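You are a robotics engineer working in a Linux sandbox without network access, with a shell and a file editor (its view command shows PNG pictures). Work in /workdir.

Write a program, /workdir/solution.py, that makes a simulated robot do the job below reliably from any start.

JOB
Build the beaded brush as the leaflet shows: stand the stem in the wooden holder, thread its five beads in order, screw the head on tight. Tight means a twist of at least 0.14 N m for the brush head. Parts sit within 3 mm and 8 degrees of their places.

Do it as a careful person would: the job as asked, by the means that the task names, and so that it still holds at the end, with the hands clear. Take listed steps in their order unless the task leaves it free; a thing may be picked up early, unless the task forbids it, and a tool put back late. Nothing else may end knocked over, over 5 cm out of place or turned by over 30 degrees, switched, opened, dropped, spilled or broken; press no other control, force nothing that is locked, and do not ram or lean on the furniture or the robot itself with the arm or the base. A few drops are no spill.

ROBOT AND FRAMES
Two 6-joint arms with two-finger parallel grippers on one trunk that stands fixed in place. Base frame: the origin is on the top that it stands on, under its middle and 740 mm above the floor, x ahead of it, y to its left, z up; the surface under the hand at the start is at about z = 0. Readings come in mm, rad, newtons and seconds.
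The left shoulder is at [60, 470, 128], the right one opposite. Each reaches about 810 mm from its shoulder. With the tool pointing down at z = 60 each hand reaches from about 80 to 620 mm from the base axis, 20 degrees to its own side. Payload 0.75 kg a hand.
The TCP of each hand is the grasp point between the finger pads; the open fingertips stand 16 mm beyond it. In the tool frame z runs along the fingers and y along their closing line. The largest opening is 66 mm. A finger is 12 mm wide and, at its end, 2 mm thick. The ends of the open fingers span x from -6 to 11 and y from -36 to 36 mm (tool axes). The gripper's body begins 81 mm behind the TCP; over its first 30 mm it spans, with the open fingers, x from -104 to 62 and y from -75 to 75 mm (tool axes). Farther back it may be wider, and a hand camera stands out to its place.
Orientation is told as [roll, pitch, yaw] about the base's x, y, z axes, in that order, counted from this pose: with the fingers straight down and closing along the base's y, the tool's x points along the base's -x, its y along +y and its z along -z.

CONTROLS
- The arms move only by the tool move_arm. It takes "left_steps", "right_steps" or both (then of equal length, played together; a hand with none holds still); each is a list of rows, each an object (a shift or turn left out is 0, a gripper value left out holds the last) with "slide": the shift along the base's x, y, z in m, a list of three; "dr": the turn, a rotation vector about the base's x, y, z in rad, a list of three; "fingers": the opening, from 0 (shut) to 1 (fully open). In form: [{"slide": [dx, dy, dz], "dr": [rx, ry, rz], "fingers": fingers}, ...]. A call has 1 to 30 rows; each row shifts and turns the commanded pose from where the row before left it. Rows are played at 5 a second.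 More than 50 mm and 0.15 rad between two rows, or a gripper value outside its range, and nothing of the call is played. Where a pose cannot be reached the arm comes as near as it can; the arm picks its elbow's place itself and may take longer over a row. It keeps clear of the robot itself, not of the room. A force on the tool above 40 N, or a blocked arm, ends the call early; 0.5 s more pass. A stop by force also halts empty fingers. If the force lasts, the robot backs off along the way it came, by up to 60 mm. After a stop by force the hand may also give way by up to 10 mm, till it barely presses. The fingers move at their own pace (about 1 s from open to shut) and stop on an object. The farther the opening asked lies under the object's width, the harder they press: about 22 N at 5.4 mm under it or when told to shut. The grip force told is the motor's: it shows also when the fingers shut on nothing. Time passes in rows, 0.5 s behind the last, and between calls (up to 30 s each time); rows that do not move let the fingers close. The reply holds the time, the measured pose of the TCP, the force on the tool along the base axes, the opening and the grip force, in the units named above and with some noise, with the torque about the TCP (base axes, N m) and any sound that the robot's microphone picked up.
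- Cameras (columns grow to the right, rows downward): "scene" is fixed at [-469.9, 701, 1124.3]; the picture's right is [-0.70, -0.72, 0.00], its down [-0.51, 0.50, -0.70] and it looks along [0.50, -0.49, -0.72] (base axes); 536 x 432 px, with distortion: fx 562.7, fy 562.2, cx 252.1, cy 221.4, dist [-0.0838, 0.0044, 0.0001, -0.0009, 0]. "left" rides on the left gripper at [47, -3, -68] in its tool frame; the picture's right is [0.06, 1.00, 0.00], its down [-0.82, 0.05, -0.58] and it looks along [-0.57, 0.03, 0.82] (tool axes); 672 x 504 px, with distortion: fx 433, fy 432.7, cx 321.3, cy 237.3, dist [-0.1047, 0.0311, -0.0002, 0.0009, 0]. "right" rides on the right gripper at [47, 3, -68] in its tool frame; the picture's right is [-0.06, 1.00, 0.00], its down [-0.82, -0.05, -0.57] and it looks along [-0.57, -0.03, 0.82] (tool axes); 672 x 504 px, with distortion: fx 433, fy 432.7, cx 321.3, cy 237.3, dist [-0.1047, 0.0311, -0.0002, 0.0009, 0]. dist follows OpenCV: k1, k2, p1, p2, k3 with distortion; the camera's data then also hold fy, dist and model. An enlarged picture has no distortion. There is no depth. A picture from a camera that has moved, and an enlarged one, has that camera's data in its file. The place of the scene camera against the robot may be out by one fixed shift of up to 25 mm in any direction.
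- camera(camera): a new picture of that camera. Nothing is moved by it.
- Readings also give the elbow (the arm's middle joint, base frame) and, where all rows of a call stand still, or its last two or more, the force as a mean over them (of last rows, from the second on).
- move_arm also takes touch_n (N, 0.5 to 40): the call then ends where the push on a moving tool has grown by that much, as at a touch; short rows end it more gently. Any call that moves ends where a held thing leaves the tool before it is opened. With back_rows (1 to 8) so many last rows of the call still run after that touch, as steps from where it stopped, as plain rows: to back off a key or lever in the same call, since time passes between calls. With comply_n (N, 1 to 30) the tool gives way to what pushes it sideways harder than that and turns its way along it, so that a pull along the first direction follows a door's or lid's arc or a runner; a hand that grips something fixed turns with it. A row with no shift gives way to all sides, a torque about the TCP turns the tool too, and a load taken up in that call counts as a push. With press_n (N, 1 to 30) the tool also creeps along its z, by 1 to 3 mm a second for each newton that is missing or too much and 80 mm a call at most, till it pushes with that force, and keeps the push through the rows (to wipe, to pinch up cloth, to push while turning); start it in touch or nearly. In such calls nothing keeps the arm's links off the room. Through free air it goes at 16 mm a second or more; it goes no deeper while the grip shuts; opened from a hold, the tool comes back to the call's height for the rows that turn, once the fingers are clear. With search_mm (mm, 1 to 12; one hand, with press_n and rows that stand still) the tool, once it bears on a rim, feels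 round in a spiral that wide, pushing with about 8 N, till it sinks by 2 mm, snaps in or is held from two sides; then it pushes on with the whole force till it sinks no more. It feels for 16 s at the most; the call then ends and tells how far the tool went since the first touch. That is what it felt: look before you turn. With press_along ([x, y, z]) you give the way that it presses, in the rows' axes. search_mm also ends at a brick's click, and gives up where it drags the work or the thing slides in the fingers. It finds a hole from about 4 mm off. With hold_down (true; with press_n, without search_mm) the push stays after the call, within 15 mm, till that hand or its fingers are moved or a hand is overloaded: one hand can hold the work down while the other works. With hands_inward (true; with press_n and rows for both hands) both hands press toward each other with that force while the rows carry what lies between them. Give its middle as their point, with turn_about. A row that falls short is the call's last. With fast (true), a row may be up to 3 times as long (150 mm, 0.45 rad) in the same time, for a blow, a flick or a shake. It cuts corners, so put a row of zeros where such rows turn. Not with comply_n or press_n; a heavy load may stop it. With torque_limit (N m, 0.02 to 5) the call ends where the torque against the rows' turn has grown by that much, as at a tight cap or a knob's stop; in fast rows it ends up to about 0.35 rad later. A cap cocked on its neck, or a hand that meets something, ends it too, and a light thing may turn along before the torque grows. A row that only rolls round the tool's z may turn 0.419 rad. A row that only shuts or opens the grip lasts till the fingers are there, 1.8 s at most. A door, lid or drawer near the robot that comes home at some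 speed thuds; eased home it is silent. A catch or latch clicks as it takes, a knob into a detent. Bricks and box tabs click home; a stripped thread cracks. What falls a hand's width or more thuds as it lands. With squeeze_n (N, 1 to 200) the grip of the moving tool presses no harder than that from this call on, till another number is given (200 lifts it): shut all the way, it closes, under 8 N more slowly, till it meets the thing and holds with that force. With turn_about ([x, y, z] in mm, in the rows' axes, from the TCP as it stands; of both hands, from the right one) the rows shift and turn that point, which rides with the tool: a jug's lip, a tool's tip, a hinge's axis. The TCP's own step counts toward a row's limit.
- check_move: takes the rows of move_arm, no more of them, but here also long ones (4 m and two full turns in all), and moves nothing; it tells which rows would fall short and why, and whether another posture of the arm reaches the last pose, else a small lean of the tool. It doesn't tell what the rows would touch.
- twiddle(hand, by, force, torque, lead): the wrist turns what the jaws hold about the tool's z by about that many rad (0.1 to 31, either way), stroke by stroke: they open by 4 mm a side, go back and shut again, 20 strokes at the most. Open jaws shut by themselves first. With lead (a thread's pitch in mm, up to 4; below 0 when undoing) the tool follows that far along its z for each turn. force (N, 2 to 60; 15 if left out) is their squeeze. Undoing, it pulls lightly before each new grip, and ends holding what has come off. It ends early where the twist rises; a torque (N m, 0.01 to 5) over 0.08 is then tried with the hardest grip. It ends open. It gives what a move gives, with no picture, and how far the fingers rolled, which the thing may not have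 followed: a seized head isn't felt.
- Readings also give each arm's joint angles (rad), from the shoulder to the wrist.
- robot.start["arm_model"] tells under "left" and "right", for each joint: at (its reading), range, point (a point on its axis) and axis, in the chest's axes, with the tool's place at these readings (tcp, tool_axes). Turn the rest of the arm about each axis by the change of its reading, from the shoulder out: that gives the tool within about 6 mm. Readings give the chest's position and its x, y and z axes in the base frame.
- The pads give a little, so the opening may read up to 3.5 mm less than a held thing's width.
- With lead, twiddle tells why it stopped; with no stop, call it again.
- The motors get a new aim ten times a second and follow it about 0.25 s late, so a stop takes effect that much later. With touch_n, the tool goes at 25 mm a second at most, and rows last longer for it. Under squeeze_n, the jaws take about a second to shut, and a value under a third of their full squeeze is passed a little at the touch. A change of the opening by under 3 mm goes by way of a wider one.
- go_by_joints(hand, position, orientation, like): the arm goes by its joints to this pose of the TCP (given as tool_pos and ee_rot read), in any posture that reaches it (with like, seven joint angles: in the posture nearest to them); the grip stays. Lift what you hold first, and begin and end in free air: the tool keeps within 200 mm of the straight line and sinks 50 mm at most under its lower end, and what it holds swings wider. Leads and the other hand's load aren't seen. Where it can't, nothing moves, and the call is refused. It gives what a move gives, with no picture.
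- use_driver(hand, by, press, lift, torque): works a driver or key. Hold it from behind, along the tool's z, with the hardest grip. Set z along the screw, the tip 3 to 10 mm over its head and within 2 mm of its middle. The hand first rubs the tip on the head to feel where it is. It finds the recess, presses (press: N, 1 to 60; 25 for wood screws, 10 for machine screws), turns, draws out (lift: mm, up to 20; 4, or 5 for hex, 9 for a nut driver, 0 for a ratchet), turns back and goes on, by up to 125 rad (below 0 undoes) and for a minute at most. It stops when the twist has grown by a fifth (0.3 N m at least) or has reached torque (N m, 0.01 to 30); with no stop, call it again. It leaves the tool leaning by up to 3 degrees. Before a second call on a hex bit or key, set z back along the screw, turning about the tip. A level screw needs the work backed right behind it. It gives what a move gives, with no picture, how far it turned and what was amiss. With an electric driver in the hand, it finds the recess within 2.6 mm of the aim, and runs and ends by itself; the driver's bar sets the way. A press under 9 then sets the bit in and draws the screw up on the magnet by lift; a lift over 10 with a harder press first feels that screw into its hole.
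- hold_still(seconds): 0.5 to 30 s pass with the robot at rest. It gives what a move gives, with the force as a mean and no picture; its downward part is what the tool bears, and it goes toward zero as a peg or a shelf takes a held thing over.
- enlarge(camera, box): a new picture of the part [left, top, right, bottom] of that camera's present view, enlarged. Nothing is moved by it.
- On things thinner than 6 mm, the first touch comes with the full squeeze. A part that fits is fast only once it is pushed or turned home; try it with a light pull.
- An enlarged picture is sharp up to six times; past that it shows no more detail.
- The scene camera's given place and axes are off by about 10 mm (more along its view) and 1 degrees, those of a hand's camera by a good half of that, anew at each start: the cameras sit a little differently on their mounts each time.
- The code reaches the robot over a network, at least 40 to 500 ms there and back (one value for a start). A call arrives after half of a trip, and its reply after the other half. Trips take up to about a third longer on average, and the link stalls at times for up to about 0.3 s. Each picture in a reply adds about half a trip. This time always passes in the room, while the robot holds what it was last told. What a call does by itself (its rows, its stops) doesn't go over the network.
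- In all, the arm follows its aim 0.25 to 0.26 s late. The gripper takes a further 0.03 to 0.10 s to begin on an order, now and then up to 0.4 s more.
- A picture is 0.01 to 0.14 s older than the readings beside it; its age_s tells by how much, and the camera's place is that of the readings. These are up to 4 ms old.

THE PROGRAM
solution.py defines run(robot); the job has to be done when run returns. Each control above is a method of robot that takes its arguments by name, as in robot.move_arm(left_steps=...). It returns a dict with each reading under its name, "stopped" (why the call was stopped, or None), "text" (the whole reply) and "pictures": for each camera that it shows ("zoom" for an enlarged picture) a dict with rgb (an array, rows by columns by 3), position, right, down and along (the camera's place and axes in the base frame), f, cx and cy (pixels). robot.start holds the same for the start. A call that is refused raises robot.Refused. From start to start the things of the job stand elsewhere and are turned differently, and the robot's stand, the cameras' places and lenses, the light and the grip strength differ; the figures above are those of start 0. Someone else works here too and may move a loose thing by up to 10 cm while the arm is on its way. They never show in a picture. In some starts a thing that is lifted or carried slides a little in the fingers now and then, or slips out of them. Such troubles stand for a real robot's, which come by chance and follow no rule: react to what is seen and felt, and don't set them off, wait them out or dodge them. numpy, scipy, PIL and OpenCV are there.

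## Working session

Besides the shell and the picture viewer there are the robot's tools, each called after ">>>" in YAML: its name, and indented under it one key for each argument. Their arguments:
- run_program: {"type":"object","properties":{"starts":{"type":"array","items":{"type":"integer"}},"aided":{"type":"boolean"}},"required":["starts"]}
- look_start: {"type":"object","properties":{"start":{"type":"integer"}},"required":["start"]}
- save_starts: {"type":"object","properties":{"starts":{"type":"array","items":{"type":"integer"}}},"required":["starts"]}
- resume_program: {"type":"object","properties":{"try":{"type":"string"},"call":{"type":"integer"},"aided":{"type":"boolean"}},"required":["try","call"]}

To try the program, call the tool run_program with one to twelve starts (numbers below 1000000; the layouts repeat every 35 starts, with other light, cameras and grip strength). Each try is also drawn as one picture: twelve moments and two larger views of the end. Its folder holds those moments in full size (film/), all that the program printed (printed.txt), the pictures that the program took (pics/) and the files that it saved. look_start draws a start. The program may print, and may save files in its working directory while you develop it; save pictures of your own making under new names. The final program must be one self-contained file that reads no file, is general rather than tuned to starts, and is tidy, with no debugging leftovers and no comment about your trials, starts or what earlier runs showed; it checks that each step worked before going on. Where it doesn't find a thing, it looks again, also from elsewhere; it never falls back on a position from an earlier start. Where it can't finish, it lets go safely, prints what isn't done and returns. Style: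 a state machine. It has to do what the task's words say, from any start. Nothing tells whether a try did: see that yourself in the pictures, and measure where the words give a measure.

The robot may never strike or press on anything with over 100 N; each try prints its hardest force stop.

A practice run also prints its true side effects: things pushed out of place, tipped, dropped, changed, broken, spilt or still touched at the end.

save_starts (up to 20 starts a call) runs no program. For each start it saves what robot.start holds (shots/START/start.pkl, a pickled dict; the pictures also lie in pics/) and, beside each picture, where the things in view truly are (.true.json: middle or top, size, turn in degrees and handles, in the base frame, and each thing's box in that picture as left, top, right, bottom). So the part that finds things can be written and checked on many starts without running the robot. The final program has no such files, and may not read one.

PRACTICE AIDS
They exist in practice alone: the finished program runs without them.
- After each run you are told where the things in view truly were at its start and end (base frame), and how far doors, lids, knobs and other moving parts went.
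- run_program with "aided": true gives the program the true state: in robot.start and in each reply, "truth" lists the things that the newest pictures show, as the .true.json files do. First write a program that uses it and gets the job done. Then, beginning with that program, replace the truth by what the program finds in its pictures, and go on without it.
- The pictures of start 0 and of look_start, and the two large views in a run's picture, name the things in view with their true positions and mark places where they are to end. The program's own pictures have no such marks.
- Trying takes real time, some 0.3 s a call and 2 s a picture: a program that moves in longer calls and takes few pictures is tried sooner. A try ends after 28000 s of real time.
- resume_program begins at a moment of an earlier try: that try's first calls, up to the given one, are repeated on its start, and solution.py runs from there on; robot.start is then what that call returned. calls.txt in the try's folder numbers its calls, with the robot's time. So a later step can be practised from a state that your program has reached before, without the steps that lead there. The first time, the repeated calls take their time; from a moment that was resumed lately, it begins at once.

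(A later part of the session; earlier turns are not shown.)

```bash
cd /workdir; ls; wc -l src/*; cat src/a_head.py src/b_kin.py
```

```text
pics
runs
shots
solution.py
src
start0
work
   29 src/a_head.py
  115 src/b_kin.py
  229 src/c_shape.py
  201 src/d_view.py
  180 src/e_fit.py
  302 src/f_world.py
  271 src/g_plan.py
  140 src/h_arm.py
  455 src/i_job.py
 1922 total
"""Build the beaded brush."""

import copy
from collections import Counter
from functools import cache, cached_property
from itertools import product

import cv2
import numpy as np
from numpy.linalg import norm
from scipy.optimize import least_squares
from scipy.sparse.csgraph import shortest_path
from scipy.spatial import ConvexHull
from scipy.spatial.transform import Rotation

# The parts in the leaflet's order.
ORDER = ("stem", "teal bead", "white bead", "pink bead", "gold bead", "purple bead", "head")
HEAD_DEPTH = 5.5        # mm that the head slides onto the rod before its thread takes
SCREW_GRIP = 17.5       # mm above the head's middle at which the TCP turns it
TIGHT = 0.14            # N m

UP = np.array([0.0, 0.0, 1.0])
HANDS = ("right", "left")
SIDE = {"right": 1, "left": -1}
SHOULDER = {"right": np.array([60.0, -470.0, 128.0]), "left": np.array([60.0, 470.0, 128.0])}
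UPPER_ARM = np.array([59.55, 0.0, 300.0])
FOREARM = 300.0
WRIST_TO_TCP = 199.7
FINGERS_DOWN = np.diag([-1.0, 1.0, -1.0])
# --------------------------------------------------------------------------
# Geometry and kinematics
# --------------------------------------------------------------------------

def unit(v):
    v = np.asarray(v, float)
    return v / np.maximum(norm(v, axis=-1, keepdims=True), 1e-12)


def turn(vector):
    """Rotation matrix of a rotation vector."""
    return cv2.Rodrigues(np.asarray(vector, float))[0]


def turn_vector(matrix):
    return Rotation.from_matrix(matrix).as_rotvec()


def turn_onto(a, b):
    """The smallest rotation that takes the direction a to b."""
    axis = np.cross(a, b)
    if norm(axis) < 1e-9:
        return np.eye(3) if np.dot(a, b) > 0 else turn(np.pi * unit(np.cross(a, [0.6, 0.8, 0.1])))
    return turn(unit(axis) * np.arctan2(norm(axis), np.dot(a, b)))


def angle_between(a, b):
    return np.arctan2(norm(np.cross(a, b)), np.dot(a, b))


def wrap(angle, period=2 * np.pi):
    return (angle + period / 2) % period - period / 2


def about(axis, angle):
    """Rotation about the x (0), y (1) or z (2) axis; angle may be an array."""
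    angle = np.asarray(angle, float)
    i, j = (axis + 1) % 3, (axis + 2) % 3
    R = np.zeros(angle.shape + (3, 3))
    R[..., axis, axis] = 1
    R[..., i, i] = R[..., j, j] = np.cos(angle)
    R[..., j, i] = np.sin(angle)
    R[..., i, j] = -np.sin(angle)
    return R


def hand_axes(yaw, pitch=0.0):
    """Tool axes: the camera looks towards yaw; pitch swings the fingers that way."""
    return about(2, yaw) @ about(1, -pitch) @ FINGERS_DOWN


class Pose:
    """A frame: axes R (as columns) and origin p."""

    def __init__(self, R, p):
        self.R, self.p = np.array(R, float), np.array(p, float)

    def __matmul__(self, other):
        return Pose(self.R @ other.R, self.place(other.p))

    def place(self, points):
        return np.asarray(points, float) @ self.R.T + self.p

    def local(self, points):
        return (np.asarray(points, float) - self.p) @ self.R

    def inverse(self):
        return Pose(self.R.T, -self.p @ self.R)

    def moved(self, shift):
        return Pose(self.R, self.p + shift)

    @property
    def axis(self):
        return self.R[:, 2]


def forward(hand, q):
    """Tool axes, TCP, wrist and elbow for joint angles q[..., 6]."""
    s, q = SIDE[hand], np.asarray(q, float)
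    R = about(2, s * q[..., 0]) @ about(1, q[..., 1])
    elbow = SHOULDER[hand] + R @ UPPER_ARM
    R = R @ about(1, q[..., 2])
    wrist = elbow + FOREARM * R[..., 2]
    R = R @ about(2, s * q[..., 3]) @ about(1, q[..., 4]) @ about(2, s * q[..., 5])
    return R, wrist + WRIST_TO_TCP * R[..., 2], wrist, elbow


def inverse(hand, pose):
    """Joint angles (elbow up) for a tool pose; None where it is too far."""
    s = SIDE[hand]
    w = pose.p - WRIST_TO_TCP * pose.axis - SHOULDER[hand]
    upper, offset = norm(UPPER_ARM), np.arctan2(UPPER_ARM[0], UPPER_ARM[2])
    cosine = (w @ w - upper ** 2 - FOREARM ** 2) / (2 * upper * FOREARM)
    if abs(cosine) > 1:
        return None
    bend, waist = np.arccos(cosine), np.arctan2(w[1], w[0])
    lean = (np.arctan2(np.hypot(w[0], w[1]), w[2])
            - np.arctan2(FOREARM * np.sin(bend), upper + FOREARM * cosine))
    M = (about(2, waist) @ about(1, lean + bend)).T @ pose.R
    return np.array([s * waist, lean - offset, bend + offset, s * np.arctan2(M[1, 2], M[0, 2]),
                     np.arccos(np.clip(M[2, 2], -1, 1)), s * np.arctan2(M[2, 1], -M[2, 0])])


def jacobian(hand, q):
    """Shift of the TCP (rows 0-2) and turn of the tool (rows 3-5) per joint."""
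    R, p = forward(hand, np.vstack([q, q + 1e-5 * np.eye(6)]))[:2]
    return np.vstack([(p[1:] - p[0]).T, turn_vector(R[1:] @ R[0].T).T]) / 1e-5


def closest_point(origins, directions):
    """The point nearest to a bundle of rays, and its largest distance from them."""
    across = np.eye(3) - directions[:, :, None] * directions[:, None, :]
    point = np.linalg.solve(across.sum(0) + 1e-9 * np.eye(3), np.einsum("nij,nj->i", across, origins))
    return point, norm(np.einsum("nij,nj->ni", across, point - origins), axis=1).max()
```

```bash
cd /workdir; cat src/g_plan.py
```

```text
# --------------------------------------------------------------------------
# Planning
# --------------------------------------------------------------------------

JOINT_RANGES = np.array([(-2.9, 2.9), (-1.7, 1.15), (0.5, 3.0), (-2.4, 2.4), (0.22, 2.12), (-2.95, 2.95)])
FLIP = Pose(about(0, np.pi), np.zeros(3))


def balls_in(solid, size=27.0):
    """Balls (x, y, z, radius) that cover a box, all but its very corners."""
    low, high = solid.corners.min(0), solid.corners.max(0)
    counts = np.ceil((high - low) / size).astype(int)
    cell = (high - low) / counts
    return [(*(low + (np.array(index) + 0.5) * cell), 0.44 * norm(cell)) for index in np.ndindex(*counts)]


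def hand_balls(opening):
    """Balls that cover the gripper; those of the fingers shrink to points at their ends."""
    finger = balls_in(KNUCKLE)
    for back in (0, 4, 9, 15, 22, 30, 40, 50, 61):
        section = FINGER.corners[:4] + back / 61 * (FINGER.corners[4:] - FINGER.corners[:4])
        finger += [(*point, 0.07 * back) for point in (*section, *loop(section).mean(1))]
    finger = np.array(finger) + [0, opening / 2, 0, 0]
    return np.vstack([finger, finger * [1, -1, 1, 1], *map(balls_in, HOUSING)])


def load_balls(name, hold):
    """Balls that cover a held part."""
    shape = SHAPES[name]
    balls = [(z, shape.radius + 2) for z in np.linspace(shape.low + 6, shape.high - 6, 5)]
    balls += [(z, 5) for z in np.arange(22, STEM_TIP, 7) if name == "stem"]
    return np.array([(*hold.place([0, 0, z]), radius) for z, radius in balls])


class Room:
    """The free space that an arm has among some solids, with its fingers at an opening and with a load."""

    MARGIN = 12.0

    def __init__(self, arm, solids, opening, load=np.zeros((0, 4))):
        self.arm, self.solids = arm, solids
        self.balls = np.vstack([hand_balls(opening), load])

    def gaps(self, q):
        """For joint angles q[n, 6]: the gaps to the table and to each solid, up to 30 mm."""
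        errors = self.arm.rig.errors
        R, p, wrist, elbow = forward(self.arm.hand, np.array(q) + errors[:6])
        forearm = elbow[:, None] + np.linspace(0, 1, 9)[:, None] * (wrist - elbow)[:, None]
        points = np.concatenate([self.balls[:, :3] @ R.transpose(0, 2, 1) + p[:, None], forearm], 1) + errors[6:9]
        radii = np.r_[self.balls[:, 3], np.full(9, 48.0)]
        gaps = np.full((len(points), 1 + len(self.solids)), 30.0)
        gaps[:, 0] = (points[..., 2] - radii).min(1).clip(max=30)
        low, high = (points - radii[:, None]).min(1) - 30, (points + radii[:, None]).max(1) + 30
        for i, solid in enumerate(self.solids, 1):
            near = np.all((low < solid.corners.max(0)) & (high > solid.corners.min(0)), 1)
            if near.any():
                distances = np.maximum(solid.distance(points[near].reshape(-1, 3)).reshape(near.sum(), -1),
                                       norm(points[near] - solid.middle, axis=2) - solid.size)
                gaps[near, i] = (distances - radii).min(1).clip(max=30)
        return gaps

    def joints(self, pose):
        """The joint angles for a pose, or None if they are out of range."""
        q = self.arm.rig.joints(pose)
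        return q if q is not None and np.all((q > JOINT_RANGES[:, 0]) & (q < JOINT_RANGES[:, 1])) else None

    def cost(self, poses, least=0.8):
        """How awkward it is to go through some poses; infinite if that can't be done."""
        q = [self.joints(pose) for pose in poses]
        if any(each is None for each in q) or abs(np.diff(q, axis=0)).max(initial=0) > 1.2:
            return np.inf
        q, gaps = np.array(q), self.gaps(q).min(0)
        if gaps.min() < least:
            return np.inf
        strain = (0.4 * q[:, 3] ** 2 + 0.05 * q[:, 5] ** 2 + 3 * ramp(q[:, 2], 1.1, 0.5) ** 2
                  + 3 * ramp(q[:, 4], 0.6, 0.22) ** 2 + 2 * ramp(q[:, 2], 2.6, 3.0) ** 2)
        return strain.max() + 8 * np.exp(-gaps[1:] / 4).sum()

    def route(self, goal):
        """Joint angles that lead from where the arm is to a pose without touching anything, or None."""
        ends = [self.arm.q, self.joints(goal)]
        if ends[1] is None:
            return None
        places, tight = forward(self.arm.hand, ends)[1], self.gaps(ends).min(1)
        nodes = ends + [q for end in ends for q in self.lifts(end) if q is not None]
        nodes += [q for end in (0, 1) for q in self.lifts(np.r_[ends[end][:3], ends[1 - end][3:]]) if q is not None]
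        p = forward(self.arm.hand, nodes)[1]
        lengths = 40 + norm(p[:, None] - p, axis=2) + 60 * norm(np.array(nodes)[:, None] - nodes, axis=2)

        @cache
        def free(a, b):
            q = np.linspace(nodes[a], nodes[b], int(lengths[a, b] / 10) + 2)
            away = norm(forward(self.arm.hand, q)[1][:, None] - places, axis=2)
            return np.all(self.gaps(q).min(1) >= (tight - 0.5 + 0.1 * away).min(1).clip(max=self.MARGIN))

        while True:
            before = shortest_path(np.where(np.isinf(lengths), 0, lengths), indices=0, return_predecessors=True)[1]
            if before[1] < 0:
                return None
            path = [1]
            while path[0]:
                path.insert(0, before[path[0]])
            blocked = next((step for step in zip(path, path[1:]) if not free(*step)), None)
            if not blocked:
                return [nodes[i] for i in path[1:]]
            lengths[blocked] = np.inf

    def lifts(self, q):
        """Postures above one: straight up, back along the fingers and towards the shoulder."""
        tool = self.arm.rig.tool(q)
        inward = unit((SHOULDER[self.arm.hand] - tool.p) * [1, 1, 0])
        shifts = [40 * UP, -50 * tool.axis, 100 * UP, 70 * UP + 80 * inward, 160 * UP + 40 * inward,
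                  (250 - tool.p[2]) * UP + 120 * inward]
        return [self.joints(tool.moved(shift)) for shift in shifts]


def outlooks(world, arm, name):
    """Three tool poses from which the camera sees a thing well, from different sides; and their cost."""
    point, room = world.poses[name].p, Room(arm, world.solids(), 66)
    blockers, mount, options = world.blockers([name]), arm.rig.mount(), []
    skin = world.poses[name].place(SHAPES[name].solid.corners)
    for yaw in np.arange(0, 2 * np.pi, np.pi / 12):
        for pitch, distance, extra in ((0.15, 0, 0), (0.4, 0, 0.5), (-0.15, 10, 1), (0.15, 50, 1.5), (0.5, 70, 2)):
            R = hand_axes(yaw, pitch)
            tool = Pose(R, point - R @ mount.axis * (50 + 1.5 * SHAPES[name].high + distance))
            cost = room.cost([tool], least=8) + extra
            if cost < np.inf:
                hidden = np.any([solid.hides((tool @ mount).p, skin) for solid in blockers], 0)
                options.append((cost + 8 * hidden.mean(), yaw, tool))
    chosen = []
    for _ in range(3 if options else 0):
        chosen.append(min(options, key=lambda option: option[0] + sum(
            6 * ramp(abs(wrap(option[1] - other[1])), 0.8, 0.0) for other in chosen)))
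    chosen.sort(key=lambda option: wrap(option[1] - chosen[0][1]) if chosen else 0)
    return [tool for _, _, tool in chosen], sum(cost for cost, _, _ in chosen) if chosen else np.inf


class Seat:
    """Where a part belongs: its lower end goes in at mouth, and down from there by depth."""

    def __init__(self, name, holder):
        self.name, self.holder = name, holder
        foot = SHAPES["holder"].high - SOCKET_DEPTH - SHAPES["stem"].low
        if name == "stem":
            self.mouth, self.depth = holder.p + SHAPES["holder"].high * UP, SOCKET_DEPTH
            self.spins = np.arctan2(holder.R[1, 0], holder.R[0, 0]) + np.arange(6) * np.pi / 3
        else:
            below = sum(SHAPES[other].high - SHAPES[other].low for other in ORDER[1:ORDER.index(name)])
            self.mouth = holder.p + (foot + STEM_TIP) * UP
            self.depth = HEAD_DEPTH if name == "head" else STEM_TIP - SHAPES["stem"].high - below
            self.spins = np.arange(24) * np.pi / 12

    def part(self, spin, height):
        """The part's pose with its lower end at some height over the mouth."""
        return Pose(about(2, spin), self.mouth + (height - SHAPES[self.name].low) * UP)

    def takes(self, pose):
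        """Whether a part with this pose sits on the seat."""
        off = pose.p - self.part(0, -self.depth).p
        return norm(off[:2]) < 9 and abs(off[2]) < 5 and abs(pose.axis[2]) > 0.95

    def tool(self, hold, spin, height):
        return self.part(spin, height) @ hold.inverse()

    def outlooks(self, arm, hold, spin):
        """Two tool poses from which the camera sees the mouth on either side of the held part."""
        tool, eye, load = self.tool(hold, spin, 18), arm.rig.mount().p, SHAPES[self.name].solid.at(hold)
        distance = np.clip((self.mouth - tool.place(eye))[2] / min((tool.R @ CLEAR_SIGHT)[2], -0.05), 115, 165)
        poses = []
        for side in (1, -1):
            spots = (eye + distance * CLEAR_SIGHT) * [1, 0, 1] + side * np.arange(26, 85, 4)[:, None] * [0, 1, 0]
            poses.append(Pose(tool.R, self.mouth - tool.R @ spots[load.hides(eye, spots, 4.0).argmin()]))
        return poses

    def best_spin(self, arm, solids, hold, opening, tried=()):
        """The least cost of fitting the part as it is held, and the turn about the upright for that."""
        room, costs = Room(arm, solids, opening), []
        for spin in self.spins:
            seated = self.tool(hold, spin, -self.depth)
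            poses = [*self.outlooks(arm, hold, spin), self.tool(hold, spin, 12),
                     self.tool(hold, spin, -self.depth / 2), seated, *backed_off(seated)]
            costs.append(room.cost(poses, least=2) + 2 * ramp(abs(wrap(spin - np.array(tried))), 0.5, 0).sum())
        return min(costs), self.spins[np.argmin(costs)]


def backed_off(tool):
    """The poses on the way back from a grip, along the fingers."""
    return [tool.moved(-distance * tool.axis) for distance in (10, 25, 55)]


class Grip:
    """A way to take a part: the arm, the tool's pose, the fingers' opening and the part's pose in the hand."""

    def __init__(self, arm, tool, opening, part):
        self.arm, self.tool, self.opening = arm, tool, opening
        self.hold = tool.inverse() @ part


def grip_poses(name, pose):
    """Tool poses that grip a part where it lies, each with the part's pose, the kind of grip and a cost."""
    shape = SHAPES[name]
    heights = {"stem": (9.0, -4.0), "head": (5.0, -8.0, -19.0)}.get(name, (0.0,))
    slants = (0.5, 0.7, 0.9, 1.1, 1.3, 1.55, 1.8, 2.1)
    if name != "stem":
        slants = (0.4, 0.6, 0.25, 0.8, 0.0, 1.0, -0.2, 1.2, -0.4, 1.4, -0.6, 1.6, -0.85, 1.85, -1.1, 2.1)
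    spins = np.arange(24) * np.pi / 12
    if shape.period:
        spins = np.arange(0, 2 * np.pi - 0.01, np.pi / 6 if pose.axis[2] < 0.5 else shape.period) + np.pi / 6
    parts = (pose, pose @ FLIP) if "bead" in name else (pose,)
    for part, height, slant, spin in product(parts, heights, slants, spins):
        R = part.R @ hand_axes(spin, slant)
        if R[2, 2] < -0.55 and abs(R[2, 1]) < 0.45:
            cost = 0.5 * slants.index(slant) + 2 * heights.index(height) + 6 * abs(R[2, 1])
            yield Pose(R, part.place([0, 0, height]) - R @ PAD), part, (height, slant), cost


def grips(world, arms, name):
    """The ways to take a part, best first. Those after which it has to be taken anew come last."""
    pose, shape = world.poses[name], SHAPES[name]
    seat, others, options = Seat(name, world.poses["holder"]), world.solids([name]), []
    for arm in arms:
        fitting = {}
        rooms = {2 * shape.radius + spare: Room(arm, others, 2 * shape.radius + spare) for spare in (18, 8)}
        for tool, part, kind, cost in grip_poses(name, pose):
            ways = [(np.inf, None)]
            for narrow, (opening, room) in enumerate(rooms.items()):
                tips = np.vstack([(tool @ side).place(FINGER.corners[:4]) for side in finger_places(opening)])
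                rise = max(shape.lowest(pose) + 1.3 - tips[:, 2].min(), 0)
                grip = Grip(arm, tool.moved(rise * UP), opening, part)
                if rise < 4.5:
                    ways.append((narrow + room.cost([grip.tool, *backed_off(grip.tool), grip.tool.moved(35 * UP)]), grip))
            tightness, grip = min(ways, key=lambda way: way[0])
            if grip:
                if kind not in fitting:
                    fitting[kind] = seat.best_spin(arm, others, grip.hold, grip.opening)[0]
                options.append((cost + tightness + min(fitting[kind], 30), grip))
    return [grip for _, grip in sorted(options, key=lambda option: option[0])]


def free_spot(world, grip, name, rested):
    """A tool pose that sets a held part down on a free spot near the holder, upright or as it rested; or None."""
    others, room = world.solids([name]), Room(grip.arm, world.solids([name]), grip.opening)
    spots = [250, 0, 5] + grid((180, 20), (320, 20), (0, 1))
    clear = np.min([solid.distance(spots) for solid in others], 0)
    merit = clear.clip(max=75 + 50 * (name == "stem")) - 0.1 * norm(spots - world.poses["holder"].p, axis=1)
    for R in (np.eye(3), rested.R) if "bead" in name else (rested.R,):
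        for spot in spots[np.argsort(-merit)[:60]]:
            place = np.r_[spot[:2], -SHAPES[name].lowest(Pose(R, np.zeros(3)))]
            tools = [Pose(about(2, yaw) @ R, place) @ grip.hold.inverse() for yaw in np.arange(12) * np.pi / 6]
            costs = [room.cost([tool.moved(UP), tool.moved(35 * UP), *backed_off(tool)], least=0.5) for tool in tools]
            if min(costs) < 6:
                return tools[np.argmin(costs)]
    return None


class Turning:
    """How an upright hand gets round the head at a place, and how far it can roll there."""

    def __init__(self, world, arm, place):
        self.arm, self.place = arm, place
        self.inward = unit((SHOULDER[arm.hand] - place) * [1, 1, 0])
        self.middle = np.arctan2(-self.inward[1], -self.inward[0])
        room, self.span = Room(arm, world.solids(["head"]), 50), []
        for side in (1, -1):
            turns = np.arange(15) * 0.2
            free = np.cumprod([room.cost([self.tool(side * angle)], least=6) < np.inf for angle in turns])
            self.span.append(side * (turns * free).max())

    def tool(self, angle=0.0, back=0.0, aside=0.0):
        """The tool's pose, turned anticlockwise from its middle, and drawn back towards the shoulder."""
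        return Pose(hand_axes(self.middle + angle), self.place + back * self.inward + aside * np.cross(UP, self.inward))
```

```bash
cd /workdir; cat src/h_arm.py
```

```text
# --------------------------------------------------------------------------
# Arms
# --------------------------------------------------------------------------

class Arm:
    """One arm with its gripper and camera. Poses are true ones, in the base frame.

    q: the joint readings. aim: the joint angles that the motors were last told.
    slack: how far the aim is thought to lead each joint against its friction.
    """

    BACKLASH = np.array([2.5, 13.0, 4.5, 2.0, 3.5, 2.0]) * 1e-3

    def __init__(self, robot, hand):
        self.robot, self.hand = robot, hand
        self.rig = Rig(hand, robot.start)
        self.read(robot.start)
        self.aim, self.slack = inverse(hand, Pose(FINGERS_DOWN, robot.start[hand + "_tool_pos"])), np.zeros(6)

    def read(self, reply):
        axes = Rotation.from_euler("xyz", reply[self.hand + "_ee_rot"]).as_matrix() @ FINGERS_DOWN
        self.q = inverse(self.hand, Pose(axes, reply[self.hand + "_tool_pos"]))
        self.opening = reply[self.hand + "_gripper_width"]
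        self.force = np.array(reply[self.hand + "_force"])
        self.twist = np.dot(reply[self.hand + "_ft_torque"], axes[:, 2])

    @property
    def tool(self):
        return self.rig.tool(self.q)

    @property
    def holds(self):
        """Whether the shut fingers have one of the parts between them."""
        return 9 < self.opening < 33

    def rows(self, aims):
        R, p = forward(self.hand, np.vstack([self.aim, aims]))[:2]
        turns = turn_vector(R[1:] @ R[:-1].transpose(0, 2, 1))
        return [{"slide": (s / 1000).tolist(), "dr": t.tolist()} for s, t in zip(np.diff(p, axis=0), turns)]

    def send(self, rows, **options):
        """Play rows; False if the robot stopped them, which sets its aim to where it is."""
        reply = self.robot.move_arm(**{self.hand + "_steps": rows}, **options)
        self.read(reply)
        if reply["stopped"]:
            self.aim, self.slack = self.q, np.zeros(6)
        return not reply["stopped"]

    def play(self, aims, **options):
        for first in range(0, len(aims), 30):
            if not self.send(self.rows(aims[first:first + 30]), **options):
                return False
            self.aim = aims[first:first + 30][-1]
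        return True

    def follow(self, corners, pace=35.0, **options):
        """Go through these joint angles, at pace mm a row at most."""
        before, lead = self.q, self.aim - self.q - self.slack
        aims = [self.aim]
        for corner in corners:
            R, p = forward(self.hand, np.linspace(aims[-1], corner + lead, 9))[:2]
            turns = norm(turn_vector(R[1:] @ R[:-1].transpose(0, 2, 1)), axis=1)
            count = 8 * max(norm(np.diff(p, axis=0), axis=1).max() / pace, turns.max() / 0.13)
            aims += list(np.linspace(aims[-1], corner + lead, int(count) + 2)[1:])
        if not self.play(aims[1:], **options):
            return False
        moved = self.q - before
        led = (abs(moved) > 0.002) & (moved * (aims[-1] - aims[-2]) > 0)
        self.slack = np.clip(np.where(led, np.sign(moved), corners[-1] - self.q), -self.BACKLASH, self.BACKLASH)
        return True

    def line(self, goal, pace=20.0, **options):
        """Go straight to a pose. Joints that turn round are first led through their backlash."""
        start = self.tool
        swing = turn_vector(goal.R @ start.R.T)
        count = int(max(norm(goal.p - start.p) / pace, norm(swing) / 0.12)) + 1
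        q, slack, corners = self.q, self.slack, []
        for share in np.arange(1, count + 1) / count:
            nxt = self.rig.joints(Pose(turn(share * swing) @ start.R, start.p + share * (goal.p - start.p)))
            if nxt is None:
                return False
            slack = np.clip(slack + 3 * (nxt - q), -self.BACKLASH, self.BACKLASH)
            q = nxt
            corners.append(q + slack)
        return self.follow(corners, **options)

    def settle(self, goal, tolerance=0.4, tries=6):
        """Go to a pose and correct what the soft joints leave over."""
        for _ in range(tries):
            if not self.line(goal):
                return False
            if norm(self.tool.p - goal.p) < tolerance and norm(turn_vector(goal.R @ self.tool.R.T)) < 0.008:
                break
        return True

    def can_follow(self, corners):
        """Whether the robot itself finds the way through these joint angles in reach."""
        ends = [self.aim, *corners]
        aims = np.vstack([np.linspace(a, b, 30 // len(corners) + 1)[1:] for a, b in zip(ends, ends[1:])])
        return "fall short" not in self.robot.check_move(**{self.hand + "_steps": self.rows(aims)})["text"]

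    def lower(self, goal, entry):
        """Lower the tool plumb to a pose, with most care round the height entry. False at a touch."""
        pushes = []
        for _ in range(70):
            off = self.tool.p - goal.p
            if off[2] < 0.4:
                return True
            above = self.tool.p[2] - entry
            step = 7.0 if above < -9 and off[2] > 10 else np.clip(above - 6, 2, 5)
            if not self.line(goal.moved(max(off[2] - step, 0) * UP)):
                break
            if len(pushes) > 1 and self.force[2] > np.median(pushes[-8:]) + 7:
                break
            pushes.append(self.force[2])
        return False

    def roll(self, angle, step=0.13, **options):
        """Turn the last joint alone, clockwise as seen along the fingers."""
        turns = np.linspace(0, SIDE[self.hand] * angle, int(abs(angle) / step) + 2)[1:]
        return self.play(self.aim + turns[:, None] * np.eye(6)[5], **options)

    def fingers(self, opening):
        """Open or shut the fingers; they are told anew if a stop has halted them."""
        any(self.send([{"fingers": float(np.clip(opening / 66.0, 0, 1))}, {}]) for _ in range(3))

    def look(self):
        return View(self.rig, self.robot.camera(camera=self.hand)["pictures"][self.hand], self.opening)

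    def zoom(self, point, width):
        """An enlarged picture round a point that shows about width mm across."""
        lens = self.rig.lens
        local = (self.tool @ self.rig.mount()).local(point)
        xy = local[:2] / max(local[2], 1.0)
        middle = [lens["cx"], lens["cy"]] + lens["f"] * xy * (1 + lens["dist"][0] * min(xy @ xy, 1.0))
        full = np.array(lens["rgb"].shape[1::-1])
        size = np.clip(lens["f"] * width / max(local[2], 1.0) / full[0], 1 / 6, 1) * full
        corner = np.clip(middle - size / 2, 0, full - size)
        box = [int(n) for n in np.r_[corner, corner + size]]
        return View(self.rig, self.robot.enlarge(camera=self.hand, box=box)["pictures"]["zoom"], self.opening)
```

```bash
cd /workdir; cat src/i_job.py
```

```text
# --------------------------------------------------------------------------
# The job
# --------------------------------------------------------------------------

# Tool poses (x, y, z, yaw, pitch) of the right arm; the left arm's are their mirror images.
PARKED = (220, -470, 290, 0.0, 0.0)
SURVEY = [(170, -430, 270, 0.25, -0.1), (130, -350, 290, 0.7, 0.05), (120, -380, 270, 1.75, -0.1),
          (260, -330, 280, 2.4, 0.0), (290, -180, 290, 2.6, 0.05), (200, -170, 300, 1.5, -0.3),
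          (130, -130, 270, 0.1, 0.25), (250, -250, 280, 1.1, 0.3)]
STRAY = np.array([90, 90, 60, 0.7, 0.2])


class Setback(Exception):
    """A step did not work."""


def station(arm, x, y, z, yaw, pitch):
    return Pose(hand_axes(SIDE[arm.hand] * yaw, pitch), [x, SIDE[arm.hand] * y, z])


class Job:
    """A state machine: each state is a method that returns the next one."""

    def __init__(self, robot):
        self.robot, self.world = robot, World()
        self.arms = [Arm(robot, hand) for hand in HANDS]
        self.fitted = []
        self.tries, self.chance = Counter(), np.random.default_rng(0)
        self.offsets = {}       # per hand: where it sees the rod's tip, from where the tip should be
        self.free_twists = []   # what the wrist reads while the head runs freely
        self.tried_spins = []   # how the held part has been turned on its ways to the seat
        self.in_the_way = None  # a part that is being moved away from the holder
        self.grip = self.seat = self.spin = self.rested = self.turning = None
        self.calibrated = self.carrying = self.at_head = self.tight = False

    def run(self):
        state = self.begin
        while state:
            try:
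                state = state()
            except (Setback, self.robot.Refused) as setback:
                print(f"{self.part}: {setback}")
                if state == self.finish:
                    break
                state = self.recover if self.again("setback", 12) else self.finish
        missing = [f"the {name} is not fitted" for name in ORDER if name not in self.fitted]
        missing += ["the head is not tight"] * (not self.tight)
        print("Not done: " + ", ".join(missing) + "." if missing else "The brush is built.")

    @property
    def part(self):
        return self.in_the_way or ORDER[min(len(self.fitted), len(ORDER) - 1)]

    def again(self, what, most):
        """Count a try with the present part; False once there have been too many."""
        self.tries[self.part, what] += 1
        return self.tries[self.part, what] <= most

    # Moves

    def room(self):
        if self.carrying:
            return Room(self.arm, self.world.solids([self.part]), self.arm.opening,
                        load_balls(self.part, self.grip.hold))
        return Room(self.arm, self.world.solids(), self.arm.opening)

    def must(self, done):
        """Check that a move came to its end, and that a carried part is still there."""
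        if self.carrying and not self.arm.holds:
            raise Setback("it left the fingers")
        if not done:
            raise Setback("the arm was stopped")

    def reach(self, goal):
        """Take the arm to a pose by a free way; False if there is none."""
        route = self.room().route(goal)
        if not route or not self.arm.can_follow(route):
            return False
        for corner in route:
            self.must(self.arm.follow([corner]))
        return True

    def travel(self, goal):
        if not self.reach(goal):
            raise Setback("no free way")

    def swing(self, goal):
        """Take the arm to a pose high over the table, by its joints."""
        self.must(self.arm.follow([self.arm.rig.joints(goal)]))

    def use(self, arm):
        """Go on with an arm; the other one is parked first."""
        if arm is not self.arm:
            self.park()
            self.arm = arm

    def park(self):
        self.travel(station(self.arm, *PARKED))

    def let_go(self, opening):
        self.arm.fingers(opening)
        self.carrying = False

    def roll_left(self, angle):
        """How far clockwise the hand at the head has to roll to stand at an angle from its middle."""
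        return SIDE[self.arm.hand] * (self.arm.rig.joints(self.turning.tool(angle))[5] - self.arm.q[5])

    def roll_to(self, angle):
        self.must(self.arm.roll(self.roll_left(angle)))

    def back_off(self):
        """Let go, and draw the hand away from what it was at."""
        arm = self.arm
        self.let_go(max(arm.opening, 50 if self.at_head else 40))
        if self.at_head:
            self.at_head = False
            self.roll_to(0)
            arm.line(self.turning.tool(back=55), pace=10)
        else:
            arm.line(arm.tool.moved(-30 * arm.tool.axis), pace=10)

    def over_seat(self):
        """Whether the part in the fingers is, or last was, on its way into its seat."""
        return norm((self.arm.tool @ self.grip.hold).p[:2] - self.seat.mouth[:2]) < 12

    def draw_out(self):
        """Lift the held part plumb till it is clear of its seat."""
        self.must(self.arm.line(self.seat.tool(self.grip.hold, self.spin, 22), pace=8))

    def put_down(self):
        """Put the held part on a free spot and back off; False if there is no such spot."""
        arm, goal = self.arm, free_spot(self.world, self.grip, self.part, self.rested)
        if goal:
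            self.travel(goal.moved(35 * UP))
            arm.lower(goal, goal.p[2])
            self.world.put(self.part, arm.tool @ self.grip.hold)
            self.let_go(self.grip.opening)
            self.must(arm.line(backed_off(arm.tool)[-1]))
        return bool(goal)

    # Looks

    def views_from(self, poses, point, width):
        """Enlarged pictures of a point from some poses, which lie near the hand."""
        views = []
        for pose in poses:
            self.must(self.arm.line(pose))
            views.append(self.arm.zoom(point, width))
            if self.carrying:
                views[-1].fingers.append(SHAPES[self.part].solid.at(views[-1].tool @ self.grip.hold))
        return views

    def measure(self, name, poses, expected):
        """The exact pose of a thing that lies about where it is expected, seen from some poses; or None."""
        views = self.views_from(poses, expected.p, 55 + 3 * SHAPES[name].high)
        return sharpen(name, views, expected, self.world.blockers([name]), 9)

    def examine(self, name):
        """Look at a thing from three sides and note its pose; False if it is not there."""
        for _ in range(3):
            expected = self.world.poses[name].p
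            arm, (poses, cost) = min(((arm, outlooks(self.world, arm, name)) for arm in self.arms),
                                     key=lambda option: option[1][1] + 0.01 * norm(SHOULDER[option[0].hand] - expected))
            if not poses:
                raise Setback(f"no hand can look at the {name}")
            self.use(arm)
            arm.fingers(66)
            views = []
            for pose in poses:
                self.travel(pose)
                views.append(arm.look())
            pose = self.world.recognise(name, views)
            if not pose:
                return False
            self.world.put(name, pose)
            if norm(pose.p - expected) < 20:
                return True
        return False

    def sight_load(self):
        """Measure how the part lies in the fingers."""
        grip, size = self.grip, SHAPES[self.part].high
        view = self.arm.zoom((self.arm.tool @ grip.hold).p, 30 + 2.5 * size)
        hold, share = find_load(self.part, [view.place(Pose(np.eye(3), np.zeros(3)))], grip.hold)
        if share > 0.3:
            grip.hold = hold

    # States

    def begin(self):
        """Draw both hands up towards their shoulders, and park them."""
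        for self.arm in self.arms:
            tool, shoulder = self.arm.tool, SHOULDER[self.arm.hand]
            out = (tool.p - shoulder)[:2]
            self.swing(Pose(tool.R, [*shoulder[:2] + out * min(1, 300 / norm(out)), PARKED[2]]))
            self.swing(station(self.arm, *PARKED))
        return self.calibrate

    def calibrate(self):
        """Look over the table, and learn from the pictures where the hands and cameras truly are."""
        views = []
        for self.arm in self.arms:
            own = []
            for place in SURVEY:
                self.swing(station(self.arm, *place))
                own.append(self.arm.look())
            self.swing(station(self.arm, *PARKED))
            self.arm.rig.balance(own)
            if not find_fingertips(own):
                raise Setback("a hand's camera does not show its fingers")
            views += [view.place() for view in own]
        adjust([arm.rig for arm in self.arms], first_marks(views))
        self.calibrated = True
        self.world.take_stock([view.place() for view in views], self.fitted)
        return self.find_holder

    def search(self):
        """Look over the whole table again, each time from other places."""
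        if not self.again("search", 5):
            return self.finish
        print(f"{self.part}: looking again")
        views, stray = [], STRAY * min(self.tries[self.part, "search"] / 3, 1)
        for arm in sorted(self.arms, key=lambda arm: arm is not self.arm):
            self.use(arm)
            arm.fingers(66)
            for place in SURVEY + self.chance.uniform(-1, 1, np.shape(SURVEY)) * stray:
                if self.reach(station(arm, *place)):
                    views.append(arm.look())
        self.world.take_stock(views, self.fitted)
        return self.inspect if self.seat else self.find_holder

    def find_holder(self):
        if "holder" in self.world.poses and self.examine("holder"):
            self.seat = Seat(self.part, self.world.poses["holder"])
            return self.make_room
        self.world.poses.pop("holder", None)
        return self.search

    def make_room(self):
        """Before the stem goes in, turn to a part that could not be taken from beside it."""
        poses, later = self.world.poses, World()
        for name in ORDER[1:]:
            if name in poses and norm((poses[name].p - poses["holder"].p)[:2]) < 65 and self.examine(name):
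                later.poses = {**poses, "brush": poses["holder"]}
                if not grips(later, self.arms, name) and self.again("make room", 4):
                    self.in_the_way = name
                    return self.plan
        return self.inspect

    def inspect(self):
        """Find how the next part lies."""
        if self.part not in self.world.poses or not self.examine(self.part):
            return self.search
        return self.accept if self.seat.takes(self.world.poses[self.part]) else self.plan

    def plan(self):
        """Choose an arm and a grip, and go there. If need be, the hand may stay a little short of the grip."""
        options = grips(self.world, self.arms, self.part)
        for short, self.grip in product((0, 4), options[:12] + options[12:60:4]):
            arm, tool = self.grip.arm, self.grip.tool
            self.use(arm)
            room, hover = Room(arm, self.world.solids(), self.grip.opening), backed_off(tool)[-1]
            route = room.route(hover)
            if route and arm.can_follow([*route, arm.rig.joints(tool.moved(-short * tool.axis))]):
                arm.fingers(self.grip.opening)
                self.travel(hover)
                return self.approach
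        raise Setback("no grip is free")

    def approach(self):
        """Measure the part on the way in, and go round it."""
        arm, grip = self.arm, self.grip
        expected = grip.tool @ grip.hold
        self.rested = self.measure(self.part, backed_off(grip.tool)[:0:-1], expected)
        if not self.rested:
            self.must(arm.line(backed_off(grip.tool)[-1]))
            return self.inspect if self.again("approach", 4) else self.search
        goal = grip.tool.moved(self.rested.p - expected.p)
        for distance in (16, 10, 6, 3.5, 1.5):
            self.must(arm.line(goal.moved(-distance * goal.axis), pace=6))
        self.must(arm.settle(goal, 1.3, 3))
        return self.grasp

    def grasp(self):
        """Shut the fingers on the part and lift it."""
        arm, grip = self.arm, self.grip
        grip.hold = arm.tool.inverse() @ self.rested
        grip.hold.p[1] = 0
        arm.fingers(0)
        if not arm.holds:
            raise Setback("the fingers missed it")
        self.carrying, self.tried_spins = True, []
        self.must(arm.line(arm.tool.moved(15 * UP), pace=5))
        self.must(arm.line(arm.tool.moved(20 * UP), pace=10))
        self.sight_load()
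        return self.carry

    def carry(self):
        """Bring the part to its seat."""
        self.seat = Seat(self.part, self.world.poses["holder"])
        if self.part != "stem":
            self.seat.mouth += self.offsets.get(self.arm.hand, 0)
        cost, self.spin = self.seat.best_spin(self.arm, self.world.solids([self.part]), self.grip.hold,
                                              self.grip.opening, self.tried_spins)
        self.tried_spins.append(self.spin)
        if cost == np.inf or self.in_the_way:
            return self.set_down
        self.travel(self.seat.outlooks(self.arm, self.grip.hold, self.spin)[0])
        self.sight_load()
        return self.align

    def align(self):
        """Measure the socket or the rod's tip, in the posture in which the part will go in."""
        arm, seat = self.arm, self.seat
        poses = seat.outlooks(arm, self.grip.hold, self.spin)
        if self.part == "stem":
            holder = self.measure("holder", poses, seat.holder)
            if not holder:
                raise Setback("the socket can't be made out")
            seat.mouth = holder.place([0, 0, SHAPES["holder"].high])
            self.spin += wrap(np.arctan2(holder.R[1, 0], holder.R[0, 0]) - self.spin, np.pi / 3)
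        else:
            reach = 10 if self.offsets.pop(arm.hand, None) is None else 5
            tip = find_tip(self.views_from(poses, seat.mouth - 4 * UP, 55), seat.mouth, reach)
            if tip is None:
                raise Setback("the rod's tip can't be made out")
            seat.mouth, self.offsets[arm.hand] = tip, tip - Seat(self.part, seat.holder).mouth
        return self.insert

    def insert(self):
        """Lower the part into the socket or onto the rod, as far as it goes."""
        arm, seat = self.arm, self.seat
        start = seat.tool(self.grip.hold, self.spin, 19)
        if arm.tool.p[2] < start.p[2] - 5:
            self.must(arm.line(arm.tool.moved((start.p - arm.tool.p) * UP)))
        self.must(arm.line(start, pace=10))
        self.sight_load()
        entry = seat.tool(self.grip.hold, self.spin, 0).p[2]
        end = -1.0 if self.part == "head" else 1.0
        arm.lower(seat.tool(self.grip.hold, self.spin, end - seat.depth), entry)
        self.must(True)
        if entry - arm.tool.p[2] > min(seat.depth - 2.7, 9):
            return self.release
        self.draw_out()
        print(f"{self.part}: it did not go in")
        return self.carry if self.again("insert", 3) else self.set_down

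    def release(self):
        """Let go, back off, and see that the part sits where it belongs."""
        seat = self.seat
        self.let_go(self.grip.opening)
        self.world.poses[self.part] = seat.part(self.spin, -seat.depth)
        pose = self.measure(self.part, backed_off(self.arm.tool)[1:], self.world.poses[self.part])
        return self.accept if pose and seat.takes(pose) else self.inspect

    def accept(self):
        """Note that the part is on its seat, and turn to the next one."""
        name, holder = self.part, self.world.poses["holder"]
        seat = Seat(name, holder)
        self.world.poses[name] = seat.part(seat.spins[0], -seat.depth)
        self.fitted.append(name)
        self.seat = Seat(self.part, holder)
        return self.reach_head if name == "head" else self.inspect

    def set_down(self):
        """Put the part down, to take it anew."""
        if not (self.again("set down", 4) and self.put_down()):
            return self.finish
        if self.in_the_way:
            self.in_the_way, self.seat = None, Seat("stem", self.seat.holder)
            return self.make_room
        return self.inspect

    def reach_head(self):
        """Bring an upright hand round the head."""
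        head = self.world.poses["head"]
        place = head.place([0, 0, SCREW_GRIP])
        self.turning = turning = max((Turning(self.world, arm, place) for arm in self.arms), key=lambda turning:
                                     np.ptp(turning.span) - 0.001 * norm(SHOULDER[turning.arm.hand] - place))
        if np.ptp(turning.span) < 1:
            raise Setback("no hand can turn it")
        self.use(turning.arm)
        self.arm.fingers(66)
        poses = [turning.tool(back=55, aside=aside) for aside in (22, -22)]
        self.travel(poses[0])
        head = self.measure("head", poses, head.moved(self.offsets.get(self.arm.hand, 0)))
        if not head:
            self.fitted.pop()
            return self.inspect if self.again("reach", 4) else self.finish
        turning.place = head.place([0, 0, SCREW_GRIP])
        self.must(self.arm.line(turning.tool(back=40)))
        self.must(self.arm.line(turning.tool(), pace=10))
        self.at_head = True
        return self.stroke

    def stroke(self):
        """Take a new grip and turn the head till the wrist is at its end or the twist rises."""
        arm, (first, last) = self.arm, self.turning.span
        arm.fingers(50)
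        self.roll_to(first)
        self.must(arm.settle(self.turning.tool(first), 1.0, 4))
        arm.fingers(0)
        if not arm.holds:
            raise Setback("it is not between the fingers")
        for _ in range(3):
            if not arm.roll((first - last) / 3, 0.1, torque_limit=0.08):
                return self.tighten
            self.free_twists.append(-arm.twist)
        if not self.again("stroke", 45 / (first - last)):
            raise Setback("its thread does not take")
        return self.stroke

    def tighten(self):
        """Turn on in small steps till the twist lies well over what counts as tight."""
        arm, twists = self.arm, []
        friction = np.median(self.free_twists) if self.free_twists else 0.08
        while self.roll_left(self.turning.span[1]) > 0.04 and len(twists) < 40:
            self.must(arm.roll(0.04))
            twists.append(-arm.twist - friction)
            if len(twists) > 2 and np.mean(twists[-3:]) > TIGHT + 0.06:
                break
        self.tight = len(twists) > 2 and np.mean(twists[-3:]) > TIGHT + (0.06 if len(twists) < 40 else 0.02)
        return self.finish if self.tight or not self.again("tighten", 8) else self.stroke

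    def recover(self):
        """After a setback: go on with a part that is still held, else let go, back off and look again."""
        arm = self.arm
        if not self.calibrated:
            return self.begin
        lost = self.carrying
        if self.carrying:
            arm.fingers(0)
            if arm.holds:
                if self.over_seat():
                    self.draw_out()
                return self.carry if self.again("carry", 3) else self.set_down
        threaded = lost and self.over_seat()
        self.back_off()
        if "head" in self.fitted:
            return self.reach_head
        if threaded:
            self.world.poses[self.part] = self.seat.part(self.spin, -self.seat.depth)
        return self.inspect if threaded or self.seat and not lost and self.again("inspect", 2) else self.search

    def finish(self):
        """Let go and take the hand clear."""
        if self.carrying and not self.put_down():
            self.arm.lower(self.arm.tool.moved(-self.arm.tool.p[2] * UP), 0)
        self.back_off()
        self.park()


def run(robot):
    Job(robot).run()
```

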